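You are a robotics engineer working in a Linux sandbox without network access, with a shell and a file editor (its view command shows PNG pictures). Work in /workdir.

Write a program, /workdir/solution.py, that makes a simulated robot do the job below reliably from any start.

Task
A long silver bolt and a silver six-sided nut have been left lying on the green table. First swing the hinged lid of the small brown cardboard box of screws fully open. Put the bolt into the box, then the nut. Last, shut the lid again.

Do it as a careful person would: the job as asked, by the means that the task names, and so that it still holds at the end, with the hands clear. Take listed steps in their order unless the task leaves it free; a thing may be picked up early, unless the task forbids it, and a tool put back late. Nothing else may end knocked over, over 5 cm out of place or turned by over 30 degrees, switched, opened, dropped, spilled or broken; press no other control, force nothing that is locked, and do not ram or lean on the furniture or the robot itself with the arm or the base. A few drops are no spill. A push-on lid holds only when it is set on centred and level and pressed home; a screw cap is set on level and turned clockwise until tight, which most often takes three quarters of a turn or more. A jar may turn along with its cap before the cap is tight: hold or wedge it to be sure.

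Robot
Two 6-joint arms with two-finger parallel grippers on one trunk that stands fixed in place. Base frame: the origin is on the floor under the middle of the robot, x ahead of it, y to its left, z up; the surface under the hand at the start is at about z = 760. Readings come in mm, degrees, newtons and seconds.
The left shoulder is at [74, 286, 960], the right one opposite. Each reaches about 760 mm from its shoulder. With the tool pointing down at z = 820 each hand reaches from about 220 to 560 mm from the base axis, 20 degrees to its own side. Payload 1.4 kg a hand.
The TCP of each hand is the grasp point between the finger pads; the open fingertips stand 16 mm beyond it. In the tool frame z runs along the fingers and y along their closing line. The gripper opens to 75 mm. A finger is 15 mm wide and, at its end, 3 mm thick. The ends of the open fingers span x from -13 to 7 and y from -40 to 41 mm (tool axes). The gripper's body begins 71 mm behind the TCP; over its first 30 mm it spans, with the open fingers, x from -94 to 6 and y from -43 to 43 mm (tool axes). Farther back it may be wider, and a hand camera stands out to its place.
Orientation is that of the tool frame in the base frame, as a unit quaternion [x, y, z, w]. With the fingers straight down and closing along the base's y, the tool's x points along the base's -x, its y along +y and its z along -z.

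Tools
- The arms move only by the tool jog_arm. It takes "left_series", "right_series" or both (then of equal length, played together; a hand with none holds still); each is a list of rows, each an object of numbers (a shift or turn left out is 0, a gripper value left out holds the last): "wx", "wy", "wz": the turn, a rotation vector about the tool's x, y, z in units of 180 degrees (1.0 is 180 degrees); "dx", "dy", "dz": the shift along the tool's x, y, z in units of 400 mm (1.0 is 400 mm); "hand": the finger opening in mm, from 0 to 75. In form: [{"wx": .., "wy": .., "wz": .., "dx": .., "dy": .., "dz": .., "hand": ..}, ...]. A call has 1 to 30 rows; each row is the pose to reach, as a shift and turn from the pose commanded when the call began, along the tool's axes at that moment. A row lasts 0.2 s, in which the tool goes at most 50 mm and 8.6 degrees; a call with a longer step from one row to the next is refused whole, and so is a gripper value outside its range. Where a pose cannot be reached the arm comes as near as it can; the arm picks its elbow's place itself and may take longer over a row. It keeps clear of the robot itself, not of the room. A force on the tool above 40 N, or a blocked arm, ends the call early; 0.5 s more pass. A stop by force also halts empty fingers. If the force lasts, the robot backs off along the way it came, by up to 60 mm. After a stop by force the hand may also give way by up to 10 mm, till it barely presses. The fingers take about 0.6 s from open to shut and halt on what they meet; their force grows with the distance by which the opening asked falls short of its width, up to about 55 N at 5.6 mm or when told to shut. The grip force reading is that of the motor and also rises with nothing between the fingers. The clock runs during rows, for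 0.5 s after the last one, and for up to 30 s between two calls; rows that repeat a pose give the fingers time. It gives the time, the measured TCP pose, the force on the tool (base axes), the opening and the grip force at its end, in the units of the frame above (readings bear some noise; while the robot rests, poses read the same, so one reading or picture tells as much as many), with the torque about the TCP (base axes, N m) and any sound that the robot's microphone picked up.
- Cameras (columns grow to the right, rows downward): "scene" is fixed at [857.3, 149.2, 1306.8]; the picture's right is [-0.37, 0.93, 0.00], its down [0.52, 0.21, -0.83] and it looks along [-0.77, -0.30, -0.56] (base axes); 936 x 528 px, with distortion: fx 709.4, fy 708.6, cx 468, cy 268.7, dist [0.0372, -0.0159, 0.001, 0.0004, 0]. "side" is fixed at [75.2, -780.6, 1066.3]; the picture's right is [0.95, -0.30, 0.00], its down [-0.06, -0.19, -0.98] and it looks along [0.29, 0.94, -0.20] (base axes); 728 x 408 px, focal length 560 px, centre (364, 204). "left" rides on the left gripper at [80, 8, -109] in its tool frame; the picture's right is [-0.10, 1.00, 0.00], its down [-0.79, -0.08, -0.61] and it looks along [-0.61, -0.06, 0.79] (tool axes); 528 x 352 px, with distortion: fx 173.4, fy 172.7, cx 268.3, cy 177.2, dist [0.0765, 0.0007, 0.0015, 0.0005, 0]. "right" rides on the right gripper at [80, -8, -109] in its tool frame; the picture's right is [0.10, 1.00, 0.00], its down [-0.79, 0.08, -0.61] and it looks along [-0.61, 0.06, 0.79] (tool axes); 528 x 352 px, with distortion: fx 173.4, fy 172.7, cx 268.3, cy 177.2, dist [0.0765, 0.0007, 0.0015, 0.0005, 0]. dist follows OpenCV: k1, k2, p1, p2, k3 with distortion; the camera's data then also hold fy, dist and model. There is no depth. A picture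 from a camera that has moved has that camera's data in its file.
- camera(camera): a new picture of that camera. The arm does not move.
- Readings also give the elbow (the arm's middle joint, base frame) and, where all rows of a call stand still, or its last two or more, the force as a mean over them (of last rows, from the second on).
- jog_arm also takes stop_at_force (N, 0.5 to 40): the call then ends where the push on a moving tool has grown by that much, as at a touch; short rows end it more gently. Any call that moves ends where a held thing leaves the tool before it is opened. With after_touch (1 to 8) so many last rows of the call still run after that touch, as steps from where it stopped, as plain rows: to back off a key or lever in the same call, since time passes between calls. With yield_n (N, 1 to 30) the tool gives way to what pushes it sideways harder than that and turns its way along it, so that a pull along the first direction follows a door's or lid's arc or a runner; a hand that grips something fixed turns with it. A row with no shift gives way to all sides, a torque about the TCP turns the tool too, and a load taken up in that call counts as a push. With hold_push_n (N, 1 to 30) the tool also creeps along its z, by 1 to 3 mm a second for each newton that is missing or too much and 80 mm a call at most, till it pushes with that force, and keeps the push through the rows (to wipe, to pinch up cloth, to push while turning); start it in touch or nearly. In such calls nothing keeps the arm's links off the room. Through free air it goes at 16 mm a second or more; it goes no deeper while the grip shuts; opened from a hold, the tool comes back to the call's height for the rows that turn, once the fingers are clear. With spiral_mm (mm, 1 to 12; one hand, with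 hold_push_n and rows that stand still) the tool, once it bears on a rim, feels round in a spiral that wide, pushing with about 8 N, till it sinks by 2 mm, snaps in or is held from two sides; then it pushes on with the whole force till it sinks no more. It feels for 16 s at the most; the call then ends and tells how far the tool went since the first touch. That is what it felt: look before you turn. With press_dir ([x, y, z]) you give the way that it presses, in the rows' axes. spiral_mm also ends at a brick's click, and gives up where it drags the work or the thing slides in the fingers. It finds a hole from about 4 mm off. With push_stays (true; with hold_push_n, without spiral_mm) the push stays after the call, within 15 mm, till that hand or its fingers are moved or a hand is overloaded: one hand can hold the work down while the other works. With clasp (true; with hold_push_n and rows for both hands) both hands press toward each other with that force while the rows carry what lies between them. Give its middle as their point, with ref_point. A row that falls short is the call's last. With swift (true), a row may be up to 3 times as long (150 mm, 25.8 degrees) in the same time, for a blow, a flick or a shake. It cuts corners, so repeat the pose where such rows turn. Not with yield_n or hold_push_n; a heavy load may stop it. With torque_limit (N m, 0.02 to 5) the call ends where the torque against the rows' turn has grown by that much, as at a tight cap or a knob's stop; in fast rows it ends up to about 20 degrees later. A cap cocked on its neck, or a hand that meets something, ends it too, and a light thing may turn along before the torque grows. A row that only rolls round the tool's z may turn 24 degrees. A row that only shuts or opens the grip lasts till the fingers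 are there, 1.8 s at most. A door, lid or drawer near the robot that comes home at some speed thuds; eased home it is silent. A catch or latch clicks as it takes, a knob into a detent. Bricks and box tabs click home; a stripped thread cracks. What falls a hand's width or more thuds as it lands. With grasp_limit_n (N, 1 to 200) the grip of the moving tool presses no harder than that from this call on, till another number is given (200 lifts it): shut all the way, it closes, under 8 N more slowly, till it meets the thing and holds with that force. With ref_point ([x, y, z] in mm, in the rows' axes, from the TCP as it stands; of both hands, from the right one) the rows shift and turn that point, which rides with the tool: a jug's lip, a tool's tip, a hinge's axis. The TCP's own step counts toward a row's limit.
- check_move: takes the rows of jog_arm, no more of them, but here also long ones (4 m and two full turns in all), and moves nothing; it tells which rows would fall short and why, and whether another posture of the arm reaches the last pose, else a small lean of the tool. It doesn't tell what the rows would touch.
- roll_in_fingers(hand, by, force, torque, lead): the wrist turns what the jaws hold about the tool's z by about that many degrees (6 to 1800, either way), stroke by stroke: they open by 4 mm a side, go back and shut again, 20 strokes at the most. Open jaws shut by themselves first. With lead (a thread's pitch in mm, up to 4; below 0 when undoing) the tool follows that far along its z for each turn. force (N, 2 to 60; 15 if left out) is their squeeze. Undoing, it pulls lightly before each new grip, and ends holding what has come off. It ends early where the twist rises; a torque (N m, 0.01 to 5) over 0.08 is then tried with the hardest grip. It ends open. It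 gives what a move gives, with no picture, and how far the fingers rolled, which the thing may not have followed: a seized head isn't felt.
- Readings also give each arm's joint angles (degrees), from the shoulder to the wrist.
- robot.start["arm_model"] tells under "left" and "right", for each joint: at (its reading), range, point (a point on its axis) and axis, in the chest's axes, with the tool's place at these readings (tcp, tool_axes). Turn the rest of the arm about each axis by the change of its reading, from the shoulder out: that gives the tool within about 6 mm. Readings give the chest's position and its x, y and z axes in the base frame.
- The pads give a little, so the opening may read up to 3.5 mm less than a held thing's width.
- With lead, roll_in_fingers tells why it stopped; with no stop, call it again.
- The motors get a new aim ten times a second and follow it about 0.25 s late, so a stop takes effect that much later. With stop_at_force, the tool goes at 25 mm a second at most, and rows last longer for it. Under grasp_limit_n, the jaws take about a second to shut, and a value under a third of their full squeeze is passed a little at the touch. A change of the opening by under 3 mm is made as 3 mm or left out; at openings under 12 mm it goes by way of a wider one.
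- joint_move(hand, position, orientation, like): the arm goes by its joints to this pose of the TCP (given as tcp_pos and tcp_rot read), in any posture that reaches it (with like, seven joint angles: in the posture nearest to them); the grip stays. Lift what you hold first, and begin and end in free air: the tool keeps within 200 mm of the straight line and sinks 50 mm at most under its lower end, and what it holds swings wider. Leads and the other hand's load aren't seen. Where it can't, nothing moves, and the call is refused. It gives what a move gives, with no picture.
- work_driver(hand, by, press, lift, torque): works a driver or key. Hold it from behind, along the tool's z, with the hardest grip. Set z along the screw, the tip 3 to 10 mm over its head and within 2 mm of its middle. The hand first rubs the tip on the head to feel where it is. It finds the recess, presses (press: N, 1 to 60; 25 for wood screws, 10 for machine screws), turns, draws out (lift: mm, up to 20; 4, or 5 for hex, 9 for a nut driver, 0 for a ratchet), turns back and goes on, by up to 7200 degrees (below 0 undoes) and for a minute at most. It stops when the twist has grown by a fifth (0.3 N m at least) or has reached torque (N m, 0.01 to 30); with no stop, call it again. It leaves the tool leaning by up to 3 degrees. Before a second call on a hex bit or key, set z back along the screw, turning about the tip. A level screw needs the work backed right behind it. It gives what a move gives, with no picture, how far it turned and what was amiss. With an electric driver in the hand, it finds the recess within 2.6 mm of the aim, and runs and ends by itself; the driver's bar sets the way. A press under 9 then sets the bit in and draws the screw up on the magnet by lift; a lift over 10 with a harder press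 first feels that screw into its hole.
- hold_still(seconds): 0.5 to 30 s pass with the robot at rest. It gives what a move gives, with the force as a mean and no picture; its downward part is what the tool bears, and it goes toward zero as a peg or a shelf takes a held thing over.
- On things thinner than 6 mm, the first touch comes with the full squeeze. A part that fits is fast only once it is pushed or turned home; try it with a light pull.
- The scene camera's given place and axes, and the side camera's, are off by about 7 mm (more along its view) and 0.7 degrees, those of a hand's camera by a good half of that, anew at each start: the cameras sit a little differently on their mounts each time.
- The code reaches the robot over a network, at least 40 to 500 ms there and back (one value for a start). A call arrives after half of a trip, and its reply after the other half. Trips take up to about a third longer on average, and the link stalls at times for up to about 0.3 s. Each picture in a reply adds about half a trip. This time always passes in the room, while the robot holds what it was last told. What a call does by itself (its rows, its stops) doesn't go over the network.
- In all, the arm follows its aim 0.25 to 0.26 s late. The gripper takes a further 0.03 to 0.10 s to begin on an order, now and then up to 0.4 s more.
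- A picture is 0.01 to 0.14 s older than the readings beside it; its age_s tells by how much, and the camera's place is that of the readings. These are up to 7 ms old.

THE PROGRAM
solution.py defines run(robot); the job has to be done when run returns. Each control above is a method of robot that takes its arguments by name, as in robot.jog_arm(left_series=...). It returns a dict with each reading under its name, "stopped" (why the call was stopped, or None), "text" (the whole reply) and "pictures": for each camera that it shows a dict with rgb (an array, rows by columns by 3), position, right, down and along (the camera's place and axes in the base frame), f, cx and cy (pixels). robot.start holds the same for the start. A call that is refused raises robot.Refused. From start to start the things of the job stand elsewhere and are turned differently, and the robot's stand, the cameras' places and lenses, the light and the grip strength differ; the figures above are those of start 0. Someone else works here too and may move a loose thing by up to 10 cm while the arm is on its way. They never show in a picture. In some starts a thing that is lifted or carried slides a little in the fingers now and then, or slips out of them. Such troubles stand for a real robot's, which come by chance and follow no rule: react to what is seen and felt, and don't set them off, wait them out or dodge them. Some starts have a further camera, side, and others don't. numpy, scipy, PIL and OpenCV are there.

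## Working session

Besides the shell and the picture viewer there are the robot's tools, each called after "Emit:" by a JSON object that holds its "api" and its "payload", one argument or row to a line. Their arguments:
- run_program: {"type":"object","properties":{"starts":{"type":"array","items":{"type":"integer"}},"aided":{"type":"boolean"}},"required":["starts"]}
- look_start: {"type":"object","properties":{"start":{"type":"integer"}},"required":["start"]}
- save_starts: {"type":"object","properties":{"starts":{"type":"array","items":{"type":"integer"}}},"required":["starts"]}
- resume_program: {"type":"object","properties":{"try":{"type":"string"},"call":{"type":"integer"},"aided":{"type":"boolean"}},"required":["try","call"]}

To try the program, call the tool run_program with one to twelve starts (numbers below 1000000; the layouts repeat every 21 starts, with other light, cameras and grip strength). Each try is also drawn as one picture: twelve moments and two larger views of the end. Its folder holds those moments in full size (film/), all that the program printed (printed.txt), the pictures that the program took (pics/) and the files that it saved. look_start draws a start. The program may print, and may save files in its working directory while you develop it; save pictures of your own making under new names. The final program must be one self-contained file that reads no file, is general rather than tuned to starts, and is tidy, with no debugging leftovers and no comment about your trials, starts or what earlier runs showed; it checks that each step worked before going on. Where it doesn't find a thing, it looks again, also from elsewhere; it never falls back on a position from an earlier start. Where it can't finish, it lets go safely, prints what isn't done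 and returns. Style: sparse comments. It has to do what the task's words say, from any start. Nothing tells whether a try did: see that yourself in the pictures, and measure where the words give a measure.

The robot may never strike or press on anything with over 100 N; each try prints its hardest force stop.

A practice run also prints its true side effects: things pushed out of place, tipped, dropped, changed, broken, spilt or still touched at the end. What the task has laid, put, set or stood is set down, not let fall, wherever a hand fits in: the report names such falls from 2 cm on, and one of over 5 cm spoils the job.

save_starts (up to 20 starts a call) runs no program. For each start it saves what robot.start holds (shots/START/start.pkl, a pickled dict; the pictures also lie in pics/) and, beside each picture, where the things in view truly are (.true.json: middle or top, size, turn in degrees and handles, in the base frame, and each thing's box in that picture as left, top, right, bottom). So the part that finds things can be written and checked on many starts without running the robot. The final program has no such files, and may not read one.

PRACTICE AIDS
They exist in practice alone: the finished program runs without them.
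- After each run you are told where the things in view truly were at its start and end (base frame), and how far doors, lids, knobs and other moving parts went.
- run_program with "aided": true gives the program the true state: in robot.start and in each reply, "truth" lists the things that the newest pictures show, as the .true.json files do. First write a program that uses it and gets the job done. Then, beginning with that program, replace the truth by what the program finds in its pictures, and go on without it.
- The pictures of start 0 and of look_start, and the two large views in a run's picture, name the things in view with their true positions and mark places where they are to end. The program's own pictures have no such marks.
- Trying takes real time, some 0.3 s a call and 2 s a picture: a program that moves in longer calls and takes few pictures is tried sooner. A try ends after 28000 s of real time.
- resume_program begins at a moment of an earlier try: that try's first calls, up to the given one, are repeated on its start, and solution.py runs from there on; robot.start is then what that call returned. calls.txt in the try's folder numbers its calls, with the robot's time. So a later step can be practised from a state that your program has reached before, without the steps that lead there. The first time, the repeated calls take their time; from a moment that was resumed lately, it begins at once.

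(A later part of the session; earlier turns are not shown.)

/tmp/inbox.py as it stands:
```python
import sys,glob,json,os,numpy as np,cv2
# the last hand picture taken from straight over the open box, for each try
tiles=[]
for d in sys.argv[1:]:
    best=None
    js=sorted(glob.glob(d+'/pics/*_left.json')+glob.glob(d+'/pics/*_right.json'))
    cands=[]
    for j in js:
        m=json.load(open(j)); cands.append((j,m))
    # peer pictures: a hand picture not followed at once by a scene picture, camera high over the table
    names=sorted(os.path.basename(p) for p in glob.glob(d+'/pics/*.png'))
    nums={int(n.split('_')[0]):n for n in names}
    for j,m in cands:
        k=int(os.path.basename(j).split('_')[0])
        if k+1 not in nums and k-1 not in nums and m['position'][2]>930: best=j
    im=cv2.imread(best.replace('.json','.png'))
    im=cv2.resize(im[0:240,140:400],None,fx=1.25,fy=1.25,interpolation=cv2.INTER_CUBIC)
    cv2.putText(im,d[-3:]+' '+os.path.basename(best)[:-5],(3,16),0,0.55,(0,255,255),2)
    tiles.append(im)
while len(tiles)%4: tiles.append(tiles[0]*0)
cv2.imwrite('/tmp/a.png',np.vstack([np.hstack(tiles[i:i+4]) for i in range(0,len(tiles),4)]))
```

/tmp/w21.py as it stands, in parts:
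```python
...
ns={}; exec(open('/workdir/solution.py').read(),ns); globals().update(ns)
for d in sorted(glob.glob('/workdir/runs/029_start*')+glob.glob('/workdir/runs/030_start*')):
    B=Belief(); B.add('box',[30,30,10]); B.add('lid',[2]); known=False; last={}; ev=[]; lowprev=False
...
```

Emit:
{"api": "run_program", "payload": {
  "starts": [630,631,632,633,634,635,636,637,638,639,640,641]
}}

```text
start 630: the program ran to its end; ended at 204 s after 126 calls; force stops 0; side effects: none; picture: runs/034_start630/film.png
truly, at the start (base frame, mm): screw box lid middle [429.0, -50.0, 811.0], turned to -0.0 degrees (shut 0.0, open 115.0); spare bolt middle [322.0, 33.0, 769.0], turned 78.0 degrees; spare nut middle [328.0, -259.0, 764.0], turned -26.0 degrees; gauge zero key middle [569.0, -250.0, 921.0], slid to -0.0 (shut 0.0, open 2.0); box of screws middle [430.0, -50.0, 785.0], turned -90.0 degrees; orange gauge lifter middle [588.0, -225.0, 828.0], slid to -0.0 (shut 0.0, open 20.0); small steel-top scale tare button middle [564.0, -130.0, 779.0], slid to -0.0 (shut 0.0, open 2.0); thickness gauge middle [625.0, -250.0, 855.0], turned -90.0 degrees; small steel-top scale middle [650.0, -75.0, 769.0], turned -90.0 degrees
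truly, at the end (base frame, mm): screw box lid middle [429.0, -50.0, 811.0], turned to -0.0 degrees (shut 0.0, open 115.0); gauge zero key middle [569.0, -250.0, 921.0], slid to -0.0 (shut 0.0, open 2.0); orange gauge lifter middle [588.0, -225.0, 828.0], slid to -0.0 (shut 0.0, open 20.0); box of screws middle [430.0, -50.0, 785.0], turned -90.0 degrees; thickness gauge middle [625.0, -250.0, 855.0], turned -90.0 degrees; lot card middle [585.0, 410.0, 760.0], turned -97.0 degrees; small steel-top scale tare button middle [564.0, -130.0, 779.0], slid to -0.0 (shut 0.0, open 2.0); insulating tape strip middle [552.0, 515.0, 763.0], turned -90.0 degrees; tape liner plate middle [563.0, 538.0, 761.0], turned -90.0 degrees; insulating tape strip middle [552.0, 561.0, 763.0], turned -90.0 degrees; blue tester clamp middle [664.0, -461.0, 816.0], turned to 61.9 degrees (shut 0.0, open 62.0); small steel-top scale middle [650.0, -75.0, 769.0], turned -90.0 degrees; rubber stamp middle [665.0, 545.0, 799.0], turned -76.0 degrees; ink pad middle [714.0, 420.0, 767.0], turned -90.0 degrees
truly, parts that move: screw box lid turns from 0 (shut) to 115 (open) degrees: -0 at the start, -0 to 115 on the way, -0 at the end; gauge zero key slides from 0 (shut) to 2 (open) mm: -0 at the start, -0 to -0 on the way, -0 at the end; orange gauge lifter slides from 0 (shut) to 20 (open) mm: -0 at the start, -0 to -0 on the way, -0 at the end; small steel-top scale tare button slides from 0 (shut) to 2 (open) mm: -0 at the start, -0 to -0 on the way, -0 at the end; blue tester clamp turns from 0 (shut) to 62 (open) degrees: 61.9 at the start, 61.9 to 61.9 on the way, 61.9 at the end
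Done: the bolt and the nut are in the box, and its lid is shut.

start 631: the program ran to its end; ended at 199 s after 115 calls; force stops 0; side effects: none; picture: runs/034_start631/film.png
truly, at the start (base frame, mm): screw box lid middle [429.0, 50.0, 811.0], turned to -0.0 degrees (shut 0.0, open 115.0); spare bolt middle [479.0, 240.0, 769.0], turned 57.0 degrees; spare nut middle [349.0, -95.0, 764.0], turned -154.0 degrees; box of screws middle [430.0, 50.0, 785.0], turned -90.0 degrees; gauge zero key middle [569.0, -150.0, 921.0], slid to -0.0 (shut 0.0, open 2.0); orange gauge lifter middle [588.0, -125.0, 828.0], slid to -0.0 (shut 0.0, open 20.0); small steel-top scale tare button middle [564.0, -30.0, 779.0], slid to -0.0 (shut 0.0, open 2.0); thickness gauge middle [625.0, -150.0, 855.0], turned -90.0 degrees
truly, at the end (base frame, mm): screw box lid middle [429.0, 50.0, 811.0], turned to -0.0 degrees (shut 0.0, open 115.0); box of screws middle [430.0, 50.0, 785.0], turned -90.0 degrees; orange gauge lifter middle [588.0, -125.0, 828.0], slid to -0.0 (shut 0.0, open 20.0); blue tester clamp middle [664.0, -361.0, 816.0], turned to 61.9 degrees (shut 0.0, open 62.0); thickness gauge middle [625.0, -150.0, 855.0], turned -90.0 degrees; lot card middle [585.0, 510.0, 760.0], turned -97.0 degrees; tester power switch middle [687.0, -278.0, 801.0], turned to 22.0 degrees (shut -22.0, open 22.0); small steel-top scale tare button middle [564.0, -30.0, 779.0], slid to -0.0 (shut 0.0, open 2.0); insulating tape strip middle [552.0, 615.0, 763.0], turned -90.0 degrees; cell tray middle [705.0, 275.0, 766.0], turned -90.0 degrees; battery cell middle [375.0, -725.0, 862.0], turned -88.0 degrees; battery cell middle [276.0, -728.0, 862.0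], turned -89.0 degrees; tape liner plate middle [563.0, 638.0, 761.0], turned -90.0 degrees
truly, parts that move: screw box lid turns from 0 (shut) to 115 (open) degrees: -0 at the start, -0 to 116.7 on the way, -0 at the end; gauge zero key slides from 0 (shut) to 2 (open) mm: -0 at the start, -0 to -0 on the way, -0 at the end; orange gauge lifter slides from 0 (shut) to 20 (open) mm: -0 at the start, -0 to -0 on the way, -0 at the end; small steel-top scale tare button slides from 0 (shut) to 2 (open) mm: -0 at the start, -0 to -0 on the way, -0 at the end; blue tester clamp turns from 0 (shut) to 62 (open) degrees: 61.9 at the start, 61.9 to 61.9 on the way, 61.9 at the end; tester power switch turns from -22 (shut) to 22 (open) degrees: 22 at the start, 22 to 22 on the way, 22 at the end
Done: the bolt and the nut are in the box, and its lid is shut.

start 632: the program ran to its end; ended at 179 s after 99 calls; force stops 0; side effects: none; picture: runs/034_start632/film.png
truly, at the start (base frame, mm): screw box lid middle [479.0, 50.0, 811.0], turned to -0.0 degrees (shut 0.0, open 115.0); spare bolt middle [388.0, 259.0, 769.0], turned -40.0 degrees; spare nut middle [427.0, -144.0, 764.0], turned 170.0 degrees; box of screws middle [480.0, 50.0, 785.0], turned -90.0 degrees; gauge zero key middle [619.0, -150.0, 921.0], slid to -0.0 (shut 0.0, open 2.0); small steel-top scale tare button middle [614.0, -30.0, 779.0], slid to -0.0 (shut 0.0, open 2.0); orange gauge lifter middle [638.0, -125.0, 828.0], slid to -0.0 (shut 0.0, open 20.0)
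truly, at the end (base frame, mm): screw box lid middle [479.0, 50.0, 811.0], turned to -0.0 degrees (shut 0.0, open 115.0); gauge zero key middle [619.0, -150.0, 921.0], slid to -0.0 (shut 0.0, open 2.0); box of screws middle [480.0, 50.0, 785.0], turned -90.0 degrees; orange gauge lifter middle [638.0, -125.0, 828.0], slid to -0.0 (shut 0.0, open 20.0); battery cell middle [327.0, -727.0, 862.0], turned -88.0 degrees; lot card middle [635.0, 510.0, 760.0], turned -97.0 degrees; thickness gauge middle [675.0, -150.0, 855.0], turned -90.0 degrees; blue tester clamp middle [714.0, -361.0, 816.0], turned to 61.9 degrees (shut 0.0, open 62.0); battery cell middle [425.0, -725.0, 862.0], turned -88.0 degrees
truly, parts that move: screw box lid turns from 0 (shut) to 115 (open) degrees: -0 at the start, -0 to 116.3 on the way, -0 at the end; gauge zero key slides from 0 (shut) to 2 (open) mm: -0 at the start, -0 to -0 on the way, -0 at the end; small steel-top scale tare button slides from 0 (shut) to 2 (open) mm: -0 at the start, -0 to -0 on the way, -0 at the end; orange gauge lifter slides from 0 (shut) to 20 (open) mm: -0 at the start, -0 to -0 on the way, -0 at the end; blue tester clamp turns from 0 (shut) to 62 (open) degrees: 61.9 at the start, 61.9 to 61.9 on the way, 61.9 at the end; tester power switch turns from -22 (shut) to 22 (open) degrees: 22 at the start, 22 to 22 on the way, 22 at the end; top pedestal drawer slides from 0 (shut) to 455 (open) mm: 0 at the start, 0 to 0 on the way, 0 at the end
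Done: the bolt and the nut are in the box, and its lid is shut.

start 633: the program ran to its end; ended at 171 s after 107 calls; force stops 0; side effects: none; picture: runs/034_start633/film.png
truly, at the start (base frame, mm): screw box lid middle [429.0, -50.0, 811.0], turned to -0.0 degrees (shut 0.0, open 115.0); spare bolt middle [382.0, 127.0, 769.0], turned 163.0 degrees; spare nut middle [438.0, -221.0, 764.0], turned 167.0 degrees; gauge zero key middle [569.0, -250.0, 921.0], slid to -0.0 (shut 0.0, open 2.0); box of screws middle [430.0, -50.0, 785.0], turned -90.0 degrees; orange gauge lifter middle [588.0, -225.0, 828.0], slid to -0.0 (shut 0.0, open 20.0); small steel-top scale tare button middle [564.0, -130.0, 779.0], slid to -0.0 (shut 0.0, open 2.0); thickness gauge middle [625.0, -250.0, 855.0], turned -90.0 degrees
truly, at the end (base frame, mm): screw box lid middle [429.0, -50.0, 811.0], turned to -0.0 degrees (shut 0.0, open 115.0); gauge zero key middle [569.0, -250.0, 921.0], slid to -0.0 (shut 0.0, open 2.0); orange gauge lifter middle [588.0, -225.0, 828.0], slid to -0.0 (shut 0.0, open 20.0); box of screws middle [430.0, -50.0, 785.0], turned -90.0 degrees; lot card middle [585.0, 410.0, 760.0], turned -97.0 degrees; thickness gauge middle [625.0, -250.0, 855.0], turned -90.0 degrees; small steel-top scale tare button middle [564.0, -130.0, 779.0], slid to -0.0 (shut 0.0, open 2.0); insulating tape strip middle [552.0, 515.0, 763.0], turned -90.0 degrees; tape liner plate middle [563.0, 538.0, 761.0], turned -90.0 degrees; insulating tape strip middle [552.0, 561.0, 763.0], turned -90.0 degrees; blue tester clamp middle [664.0, -461.0, 816.0], turned to 61.9 degrees (shut 0.0, open 62.0)
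truly, parts that move: screw box lid turns from 0 (shut) to 115 (open) degrees: -0 at the start, -0 to 116.6 on the way, -0 at the end; gauge zero key slides from 0 (shut) to 2 (open) mm: -0 at the start, -0 to -0 on the way, -0 at the end; orange gauge lifter slides from 0 (shut) to 20 (open) mm: -0 at the start, -0 to -0 on the way, -0 at the end; small steel-top scale tare button slides from 0 (shut) to 2 (open) mm: -0 at the start, -0 to -0 on the way, -0 at the end; blue tester clamp turns from 0 (shut) to 62 (open) degrees: 61.9 at the start, 61.9 to 61.9 on the way, 61.9 at the end
Done: the bolt and the nut are in the box, and its lid is shut.

start 634: the program ran to its end; ended at 187 s after 115 calls; force stops 0; side effects: none; picture: runs/034_start634/film.png
truly, at the start (base frame, mm): screw box lid middle [429.0, 0.0, 811.0], turned to -0.0 degrees (shut 0.0, open 115.0); spare bolt middle [350.0, 129.0, 769.0], turned -12.0 degrees; spare nut middle [426.0, -118.0, 764.0], turned 21.0 degrees; gauge zero key middle [569.0, -200.0, 921.0], slid to -0.0 (shut 0.0, open 2.0); box of screws middle [430.0, 0.0, 785.0], turned -90.0 degrees; orange gauge lifter middle [588.0, -175.0, 828.0], slid to -0.0 (shut 0.0, open 20.0); small steel-top scale tare button middle [564.0, -80.0, 779.0], slid to -0.0 (shut 0.0, open 2.0); thickness gauge middle [625.0, -200.0, 855.0], turned -90.0 degrees; small steel-top scale middle [650.0, -25.0, 769.0], turned -90.0 degrees
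truly, at the end (base frame, mm): screw box lid middle [433.0, 0.0, 811.0], turned to -0.0 degrees (shut 0.0, open 115.0); gauge zero key middle [569.0, -200.0, 921.0], slid to -0.0 (shut 0.0, open 2.0); orange gauge lifter middle [588.0, -175.0, 828.0], slid to -0.0 (shut 0.0, open 20.0); thickness gauge middle [625.0, -200.0, 855.0], turned -90.0 degrees; lot card middle [585.0, 460.0, 760.0], turned -97.0 degrees; box of screws middle [434.0, 0.0, 785.0], turned -91.0 degrees; small steel-top scale tare button middle [564.0, -80.0, 779.0], slid to -0.0 (shut 0.0, open 2.0); blue tester clamp middle [664.0, -411.0, 816.0], turned to 61.9 degrees (shut 0.0, open 62.0); insulating tape strip middle [552.0, 565.0, 763.0], turned -90.0 degrees; tape liner plate middle [563.0, 588.0, 761.0], turned -90.0 degrees; insulating tape strip middle [552.0, 611.0, 763.0], turned -90.0 degrees
truly, parts that move: screw box lid turns from 0 (shut) to 115 (open) degrees: -0 at the start, -0 to 116.5 on the way, -0 at the end; gauge zero key slides from 0 (shut) to 2 (open) mm: -0 at the start, -0 to -0 on the way, -0 at the end; orange gauge lifter slides from 0 (shut) to 20 (open) mm: -0 at the start, -0 to -0 on the way, -0 at the end; small steel-top scale tare button slides from 0 (shut) to 2 (open) mm: -0 at the start, -0 to -0 on the way, -0 at the end; blue tester clamp turns from 0 (shut) to 62 (open) degrees: 61.9 at the start, 61.9 to 61.9 on the way, 61.9 at the end; tester power switch turns from -22 (shut) to 22 (open) degrees: 22 at the start, 22 to 22 on the way, 22 at the end
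Done: the bolt and the nut are in the box, and its lid is shut.

start 635: the program ran to its end; ended at 174 s after 110 calls; force stops 0; side effects: none; picture: runs/034_start635/film.png
truly, at the start (base frame, mm): screw box lid middle [429.0, 50.0, 811.0], turned to -0.0 degrees (shut 0.0, open 115.0); spare bolt middle [405.0, 154.0, 769.0], turned -53.0 degrees; spare nut middle [330.0, -108.0, 764.0], turned -55.0 degrees; box of screws middle [430.0, 50.0, 785.0], turned -90.0 degrees; orange gauge lifter middle [588.0, -125.0, 828.0], slid to -0.0 (shut 0.0, open 20.0); small steel-top scale tare button middle [564.0, -30.0, 779.0], slid to -0.0 (shut 0.0, open 2.0); thickness gauge middle [625.0, -150.0, 855.0], turned -90.0 degrees; small steel-top scale middle [650.0, 25.0, 769.0], turned -90.0 degrees
truly, at the end (base frame, mm): screw box lid middle [429.0, 50.0, 811.0], turned to -0.0 degrees (shut 0.0, open 115.0); box of screws middle [430.0, 50.0, 785.0], turned -90.0 degrees; orange gauge lifter middle [588.0, -125.0, 828.0], slid to -0.0 (shut 0.0, open 20.0); blue tester clamp middle [664.0, -361.0, 816.0], turned to 61.9 degrees (shut 0.0, open 62.0); thickness gauge middle [625.0, -150.0, 855.0], turned -90.0 degrees; lot card middle [585.0, 510.0, 760.0], turned -97.0 degrees; tester power switch middle [687.0, -278.0, 801.0], turned to 22.0 degrees (shut -22.0, open 22.0); small steel-top scale tare button middle [564.0, -30.0, 779.0], slid to -0.0 (shut 0.0, open 2.0); insulating tape strip middle [552.0, 615.0, 763.0], turned -90.0 degrees
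truly, parts that move: screw box lid turns from 0 (shut) to 115 (open) degrees: -0 at the start, -0 to 115.2 on the way, -0 at the end; orange gauge lifter slides from 0 (shut) to 20 (open) mm: -0 at the start, -0 to -0 on the way, -0 at the end; small steel-top scale tare button slides from 0 (shut) to 2 (open) mm: -0 at the start, -0 to -0 on the way, -0 at the end; blue tester clamp turns from 0 (shut) to 62 (open) degrees: 61.9 at the start, 61.9 to 61.9 on the way, 61.9 at the end; tester power switch turns from -22 (shut) to 22 (open) degrees: 22 at the start, 22 to 22 on the way, 22 at the end; gauge zero key slides from 0 (shut) to 2 (open) mm: -0 at the start, -0 to -0 on the way, -0 at the end
Done: the bolt and the nut are in the box, and its lid is shut.

start 636: the program ran to its end; ended at 225 s after 137 calls; force stops 0; side effects: none; picture: runs/034_start636/film.png
truly, at the start (base frame, mm): screw box lid middle [429.0, 0.0, 811.0], turned to -0.0 degrees (shut 0.0, open 115.0); spare bolt middle [511.0, 43.0, 769.0], turned -77.0 degrees; box of screws top [430.0, 0.0, 761.0], turned -90.0 degrees; spare nut middle [467.0, -284.0, 764.0], turned -41.0 degrees; gauge zero key middle [569.0, -200.0, 921.0], slid to -0.0 (shut 0.0, open 2.0); box of screws middle [430.0, 0.0, 785.0], turned -90.0 degrees; orange gauge lifter middle [588.0, -175.0, 828.0], slid to -0.0 (shut 0.0, open 20.0); small steel-top scale tare button middle [564.0, -80.0, 779.0], slid to -0.0 (shut 0.0, open 2.0); thickness gauge middle [625.0, -200.0, 855.0], turned -90.0 degrees
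truly, at the end (base frame, mm): screw box lid middle [429.0, 0.0, 811.0], turned to -0.0 degrees (shut 0.0, open 115.0); box of screws top [430.0, 0.0, 761.0], turned -90.0 degrees; orange gauge lifter middle [588.0, -175.0, 828.0], slid to -0.0 (shut 0.0, open 20.0); thickness gauge middle [625.0, -200.0, 855.0], turned -90.0 degrees; lot card middle [585.0, 460.0, 760.0], turned -97.0 degrees; box of screws middle [430.0, 0.0, 785.0], turned -90.0 degrees; blue tester clamp middle [664.0, -411.0, 816.0], turned to 61.9 degrees (shut 0.0, open 62.0); small steel-top scale tare button middle [564.0, -80.0, 779.0], slid to -0.0 (shut 0.0, open 2.0); insulating tape strip middle [552.0, 565.0, 763.0], turned -90.0 degrees; tester power switch middle [687.0, -328.0, 801.0], turned to 22.0 degrees (shut -22.0, open 22.0); tape liner plate middle [563.0, 588.0, 761.0], turned -90.0 degrees; insulating tape strip middle [552.0, 611.0, 763.0], turned -90.0 degrees; cell tray middle [705.0, 225.0, 766.0], turned -90.0 degrees
truly, parts that move: screw box lid turns from 0 (shut) to 115 (open) degrees: -0 at the start, -0 to 115.6 on the way, -0 at the end; gauge zero key slides from 0 (shut) to 2 (open) mm: -0 at the start, -0 to -0 on the way, -0 at the end; orange gauge lifter slides from 0 (shut) to 20 (open) mm: -0 at the start, -0 to -0 on the way, -0 at the end; small steel-top scale tare button slides from 0 (shut) to 2 (open) mm: -0 at the start, -0 to -0 on the way, -0 at the end; blue tester clamp turns from 0 (shut) to 62 (open) degrees: 61.9 at the start, 61.9 to 61.9 on the way, 61.9 at the end; tester power switch turns from -22 (shut) to 22 (open) degrees: 22 at the start, 22 to 22 on the way, 22 at the end; top pedestal drawer slides from 0 (shut) to 455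 (open) mm: 0 at the start, 0 to 0 on the way, 0 at the end
Done: the bolt and the nut are in the box, and its lid is shut.

start 637: the program ran to its end; ended at 207 s after 99 calls; force stops 0; side effects: none; picture: runs/034_start637/film.png
truly, at the start (base frame, mm): screw box lid middle [429.0, -50.0, 811.0], turned to -0.0 degrees (shut 0.0, open 115.0); spare bolt middle [322.0, 43.0, 769.0], turned 61.0 degrees; spare nut middle [318.0, -245.0, 764.0], turned -174.0 degrees; box of screws middle [430.0, -50.0, 785.0], turned -90.0 degrees; gauge zero key middle [569.0, -250.0, 921.0], slid to -0.0 (shut 0.0, open 2.0); orange gauge lifter middle [588.0, -225.0, 828.0], slid to -0.0 (shut 0.0, open 20.0); small steel-top scale tare button middle [564.0, -130.0, 779.0], slid to -0.0 (shut 0.0, open 2.0); thickness gauge middle [625.0, -250.0, 855.0], turned -90.0 degrees; small steel-top scale middle [650.0, -75.0, 769.0], turned -90.0 degrees
truly, at the end (base frame, mm): screw box lid middle [429.0, -50.0, 811.0], turned to -0.0 degrees (shut 0.0, open 115.0); gauge zero key middle [569.0, -250.0, 921.0], slid to -0.0 (shut 0.0, open 2.0); orange gauge lifter middle [588.0, -225.0, 828.0], slid to -0.0 (shut 0.0, open 20.0); box of screws middle [430.0, -50.0, 785.0], turned -90.0 degrees; lot card middle [585.0, 410.0, 760.0], turned -97.0 degrees; thickness gauge middle [625.0, -250.0, 855.0], turned -90.0 degrees; small steel-top scale tare button middle [564.0, -130.0, 779.0], slid to -0.0 (shut 0.0, open 2.0); insulating tape strip middle [552.0, 515.0, 763.0], turned -90.0 degrees; tape liner plate middle [563.0, 538.0, 761.0], turned -90.0 degrees; insulating tape strip middle [552.0, 561.0, 763.0], turned -90.0 degrees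; blue tester clamp middle [664.0, -461.0, 816.0], turned to 61.9 degrees (shut 0.0, open 62.0)
truly, parts that move: screw box lid turns from 0 (shut) to 115 (open) degrees: -0 at the start, -0 to 115.8 on the way, -0 at the end; gauge zero key slides from 0 (shut) to 2 (open) mm: -0 at the start, -0 to -0 on the way, -0 at the end; orange gauge lifter slides from 0 (shut) to 20 (open) mm: -0 at the start, -0 to -0 on the way, -0 at the end; small steel-top scale tare button slides from 0 (shut) to 2 (open) mm: -0 at the start, -0 to -0 on the way, -0 at the end; blue tester clamp turns from 0 (shut) to 62 (open) degrees: 61.9 at the start, 61.9 to 61.9 on the way, 61.9 at the end
Done: the bolt and the nut are in the box, and its lid is shut.

start 638: the program ran to its end; ended at 213 s after 114 calls; force stops 0; side effects: none; picture: runs/034_start638/film.png
truly, at the start (base frame, mm): screw box lid middle [429.0, 50.0, 811.0], turned to -0.0 degrees (shut 0.0, open 115.0); spare bolt middle [495.0, 170.0, 769.0], turned 61.0 degrees; spare nut middle [318.0, 3.0, 764.0], turned 146.0 degrees; box of screws middle [430.0, 50.0, 785.0], turned -90.0 degrees; gauge zero key middle [569.0, -150.0, 921.0], slid to -0.0 (shut 0.0, open 2.0); orange gauge lifter middle [588.0, -125.0, 828.0], slid to -0.0 (shut 0.0, open 20.0); small steel-top scale tare button middle [564.0, -30.0, 779.0], slid to -0.0 (shut 0.0, open 2.0); thickness gauge middle [625.0, -150.0, 855.0], turned -90.0 degrees
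truly, at the end (base frame, mm): screw box lid middle [429.0, 50.0, 811.0], turned to -0.0 degrees (shut 0.0, open 115.0); gauge zero key middle [569.0, -150.0, 921.0], slid to -0.0 (shut 0.0, open 2.0); orange gauge lifter middle [588.0, -125.0, 828.0], slid to -0.0 (shut 0.0, open 20.0); box of screws middle [430.0, 50.0, 785.0], turned -90.0 degrees; blue tester clamp middle [664.0, -361.0, 816.0], turned to 61.9 degrees (shut 0.0, open 62.0); thickness gauge middle [625.0, -150.0, 855.0], turned -90.0 degrees; lot card middle [585.0, 510.0, 760.0], turned -97.0 degrees; small steel-top scale tare button middle [564.0, -30.0, 779.0], slid to -0.0 (shut 0.0, open 2.0); insulating tape strip middle [552.0, 615.0, 763.0], turned -90.0 degrees; battery cell middle [375.0, -725.0, 862.0], turned -88.0 degrees; battery cell middle [277.0, -727.0, 862.0], turned -88.0 degrees; cell tray middle [705.0, 275.0, 766.0], turned -90.0 degrees
truly, parts that move: screw box lid turns from 0 (shut) to 115 (open) degrees: -0 at the start, -0 to 116 on the way, -0 at the end; gauge zero key slides from 0 (shut) to 2 (open) mm: -0 at the start, -0 to -0 on the way, -0 at the end; orange gauge lifter slides from 0 (shut) to 20 (open) mm: -0 at the start, -0 to -0 on the way, -0 at the end; small steel-top scale tare button slides from 0 (shut) to 2 (open) mm: -0 at the start, -0 to -0 on the way, -0 at the end; blue tester clamp turns from 0 (shut) to 62 (open) degrees: 61.9 at the start, 61.9 to 61.9 on the way, 61.9 at the end
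Done: the bolt and the nut are in the box, and its lid is shut.

start 639: the program ran to its end; ended at 196 s after 104 calls; force stops 0; side effects: none; picture: runs/034_start639/film.png
truly, at the start (base frame, mm): screw box lid middle [429.0, 0.0, 811.0], turned to -0.0 degrees (shut 0.0, open 115.0); spare bolt middle [467.0, 89.0, 769.0], turned -159.0 degrees; spare nut middle [404.0, -161.0, 764.0], turned -101.0 degrees; gauge zero key middle [569.0, -200.0, 921.0], slid to -0.0 (shut 0.0, open 2.0); box of screws middle [430.0, 0.0, 785.0], turned -90.0 degrees; orange gauge lifter middle [588.0, -175.0, 828.0], slid to -0.0 (shut 0.0, open 20.0); small steel-top scale tare button middle [564.0, -80.0, 779.0], slid to -0.0 (shut 0.0, open 2.0); thickness gauge middle [625.0, -200.0, 855.0], turned -90.0 degrees
truly, at the end (base frame, mm): screw box lid middle [429.0, 0.0, 811.0], turned to -0.0 degrees (shut 0.0, open 115.0); gauge zero key middle [569.0, -200.0, 921.0], slid to -0.0 (shut 0.0, open 2.0); orange gauge lifter middle [588.0, -175.0, 828.0], slid to -0.0 (shut 0.0, open 20.0); thickness gauge middle [625.0, -200.0, 855.0], turned -90.0 degrees; lot card middle [585.0, 460.0, 760.0], turned -97.0 degrees; blue tester clamp middle [664.0, -411.0, 816.0], turned to 61.9 degrees (shut 0.0, open 62.0); box of screws middle [430.0, 0.0, 785.0], turned -90.0 degrees; small steel-top scale tare button middle [564.0, -80.0, 779.0], slid to -0.0 (shut 0.0, open 2.0); insulating tape strip middle [552.0, 565.0, 763.0], turned -90.0 degrees; tape liner plate middle [563.0, 588.0, 761.0], turned -90.0 degrees; insulating tape strip middle [552.0, 611.0, 763.0], turned -90.0 degrees; cell tray middle [705.0, 225.0, 766.0], turned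 -90.0 degrees
truly, parts that move: screw box lid turns from 0 (shut) to 115 (open) degrees: -0 at the start, -0 to 115.2 on the way, -0 at the end; gauge zero key slides from 0 (shut) to 2 (open) mm: -0 at the start, -0 to -0 on the way, -0 at the end; orange gauge lifter slides from 0 (shut) to 20 (open) mm: -0 at the start, -0 to -0 on the way, -0 at the end; small steel-top scale tare button slides from 0 (shut) to 2 (open) mm: -0 at the start, -0 to -0 on the way, -0 at the end; blue tester clamp turns from 0 (shut) to 62 (open) degrees: 61.9 at the start, 61.9 to 61.9 on the way, 61.9 at the end; tester power switch turns from -22 (shut) to 22 (open) degrees: 22 at the start, 22 to 22 on the way, 22 at the end
Done: the bolt and the nut are in the box, and its lid is shut.

start 640: the program ran to its end; ended at 200 s after 104 calls; force stops 0; side effects: none; picture: runs/034_start640/film.png
truly, at the start (base frame, mm): screw box lid middle [429.0, 0.0, 811.0], turned to -0.0 degrees (shut 0.0, open 115.0); spare bolt middle [340.0, 130.0, 769.0], turned 171.0 degrees; spare nut middle [385.0, -242.0, 764.0], turned 25.0 degrees; gauge zero key middle [569.0, -200.0, 921.0], slid to -0.0 (shut 0.0, open 2.0); box of screws middle [430.0, 0.0, 785.0], turned -90.0 degrees; orange gauge lifter middle [588.0, -175.0, 828.0], slid to -0.0 (shut 0.0, open 20.0); small steel-top scale tare button middle [564.0, -80.0, 779.0], slid to -0.0 (shut 0.0, open 2.0); thickness gauge middle [625.0, -200.0, 855.0], turned -90.0 degrees; small steel-top scale middle [650.0, -25.0, 769.0], turned -90.0 degrees
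truly, at the end (base frame, mm): screw box lid middle [429.0, 0.0, 811.0], turned to -0.0 degrees (shut 0.0, open 115.0); gauge zero key middle [569.0, -200.0, 921.0], slid to -0.0 (shut 0.0, open 2.0); orange gauge lifter middle [588.0, -175.0, 828.0], slid to -0.0 (shut 0.0, open 20.0); lot card middle [585.0, 460.0, 760.0], turned -97.0 degrees; thickness gauge middle [625.0, -200.0, 855.0], turned -90.0 degrees; box of screws middle [430.0, 0.0, 785.0], turned -90.0 degrees; small steel-top scale tare button middle [564.0, -80.0, 779.0], slid to -0.0 (shut 0.0, open 2.0); blue tester clamp middle [664.0, -411.0, 816.0], turned to 61.9 degrees (shut 0.0, open 62.0); insulating tape strip middle [552.0, 565.0, 763.0], turned -90.0 degrees; tester power switch middle [687.0, -328.0, 801.0], turned to 22.0 degrees (shut -22.0, open 22.0); tape liner plate middle [563.0, 588.0, 761.0], turned -90.0 degrees; insulating tape strip middle [552.0, 611.0, 763.0], turned -90.0 degrees
truly, parts that move: screw box lid turns from 0 (shut) to 115 (open) degrees: -0 at the start, -0 to 115 on the way, -0 at the end; gauge zero key slides from 0 (shut) to 2 (open) mm: -0 at the start, -0 to -0 on the way, -0 at the end; orange gauge lifter slides from 0 (shut) to 20 (open) mm: -0 at the start, -0 to -0 on the way, -0 at the end; small steel-top scale tare button slides from 0 (shut) to 2 (open) mm: -0 at the start, -0 to -0 on the way, -0 at the end; blue tester clamp turns from 0 (shut) to 62 (open) degrees: 61.9 at the start, 61.9 to 61.9 on the way, 61.9 at the end; tester power switch turns from -22 (shut) to 22 (open) degrees: 22 at the start, 22 to 22 on the way, 22 at the end
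Done: the bolt and the nut are in the box, and its lid is shut.

start 641: the program ran to its end; ended at 344 s after 185 calls; force stops 0; side effects: none; picture: runs/034_start641/film.png
truly, at the start (base frame, mm): screw box lid middle [479.0, 0.0, 811.0], turned to -0.0 degrees (shut 0.0, open 115.0); spare bolt middle [492.0, 219.0, 769.0], turned 41.0 degrees; box of screws top [480.0, 0.0, 761.0], turned -90.0 degrees; spare nut middle [553.0, -113.0, 764.0], turned -91.0 degrees; box of screws middle [480.0, 0.0, 785.0], turned -90.0 degrees; gauge zero key middle [619.0, -200.0, 921.0], slid to -0.0 (shut 0.0, open 2.0); orange gauge lifter middle [638.0, -175.0, 828.0], slid to -0.0 (shut 0.0, open 20.0); small steel-top scale tare button middle [614.0, -80.0, 779.0], slid to -0.0 (shut 0.0, open 2.0); thickness gauge middle [675.0, -200.0, 855.0], turned -90.0 degrees
truly, at the end (base frame, mm): screw box lid middle [479.0, 0.0, 811.0], turned to -0.0 degrees (shut 0.0, open 115.0); box of screws top [480.0, 0.0, 761.0], turned -90.0 degrees; gauge zero key middle [619.0, -200.0, 921.0], slid to -0.0 (shut 0.0, open 2.0); orange gauge lifter middle [638.0, -175.0, 828.0], slid to -0.0 (shut 0.0, open 20.0); box of screws middle [480.0, 0.0, 785.0], turned -90.0 degrees; lot card middle [635.0, 460.0, 760.0], turned -97.0 degrees; thickness gauge middle [675.0, -200.0, 855.0], turned -90.0 degrees; insulating tape strip middle [602.0, 565.0, 763.0], turned -90.0 degrees; small steel-top scale tare button middle [614.0, -80.0, 779.0], slid to -0.0 (shut 0.0, open 2.0); blue tester clamp middle [714.0, -411.0, 816.0], turned to 61.9 degrees (shut 0.0, open 62.0)
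truly, parts that move: screw box lid turns from 0 (shut) to 115 (open) degrees: -0 at the start, -0 to 116.8 on the way, -0 at the end; gauge zero key slides from 0 (shut) to 2 (open) mm: -0 at the start, -0 to -0 on the way, -0 at the end; orange gauge lifter slides from 0 (shut) to 20 (open) mm: -0 at the start, -0 to -0 on the way, -0 at the end; small steel-top scale tare button slides from 0 (shut) to 2 (open) mm: -0 at the start, -0 to -0 on the way, -0 at the end; blue tester clamp turns from 0 (shut) to 62 (open) degrees: 61.9 at the start, 61.9 to 61.9 on the way, 61.9 at the end; line breaker turns from -22 (shut) to 22 (open) degrees: 22 at the start, 22 to 22 on the way, 22 at the end; tester power switch turns from -22 (shut) to 22 (open) degrees: 22 at the start, 22 to 22 on the way, 22 at the end; top pedestal drawer slides from 0 (shut) to 455 (open) mm: 0 at the start, 0 to 0 on the way, 0 at the end
Done: the bolt and the nut are in the box, and its lid is shut.
```

```bash
cd /workdir; python /tmp/inbox.py runs/034_start*; sed -i "s#glob.glob('/workdir/runs/029_start\*')+glob.glob('/workdir/runs/030_start\*')#sys.argv[1:]#" /tmp/w21.py; python /tmp/w21.py runs/034_start*
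```

```text
630 n@0(328,-255) b@0(322,31) GRASP@47(316,24) b@56(321,50) GRASP@76(317,40) GRASP@108(332,-257)
631 b@0(479,234) n@0(348,-99) GRASP@44(481,241) n@78(437,-60) GRASP@90(437,-45)
632 b@0(380,249) n@0(428,-153) GRASP@43(381,264) GRASP@76(427,-147)
633 b@0(371,136) n@0(426,-210) GRASP@48(388,123) GRASP@86(435,-226)
634 b@0(353,138) n@0(430,-108) GRASP@48(343,126) GRASP@91(422,-108)
635 b@0(414,146) n@0(342,-116) GRASP@50(404,160) GRASP@87(328,-108)
636 n@0(478,-275) b@0(520,52) GRASP@22(511,28) b@45(372,156) GRASP@86(354,138) GRASP@121(468,-283)
637 b@0(325,38) n@0(322,-248) GRASP@46(320,35) GRASP@78(319,-245)
638 b@0(495,154) n@0(319,-14) GRASP@43(490,159) GRASP@80(314,17)
639 n@0(418,-161) b@0(480,85) GRASP@48(465,79) GRASP@85(402,-154)
640 n@0(384,-236) b@0(337,133) GRASP@47(331,129) GRASP@84(382,-247)
641 n@0(545,-111) b@0(489,217) GRASP@20(544,-116) GRASP@53(558,-119) GRASP@82(547,-121) n@98(402,-141) GRASP@136(489,209) GRASP@172(410,-152)
```

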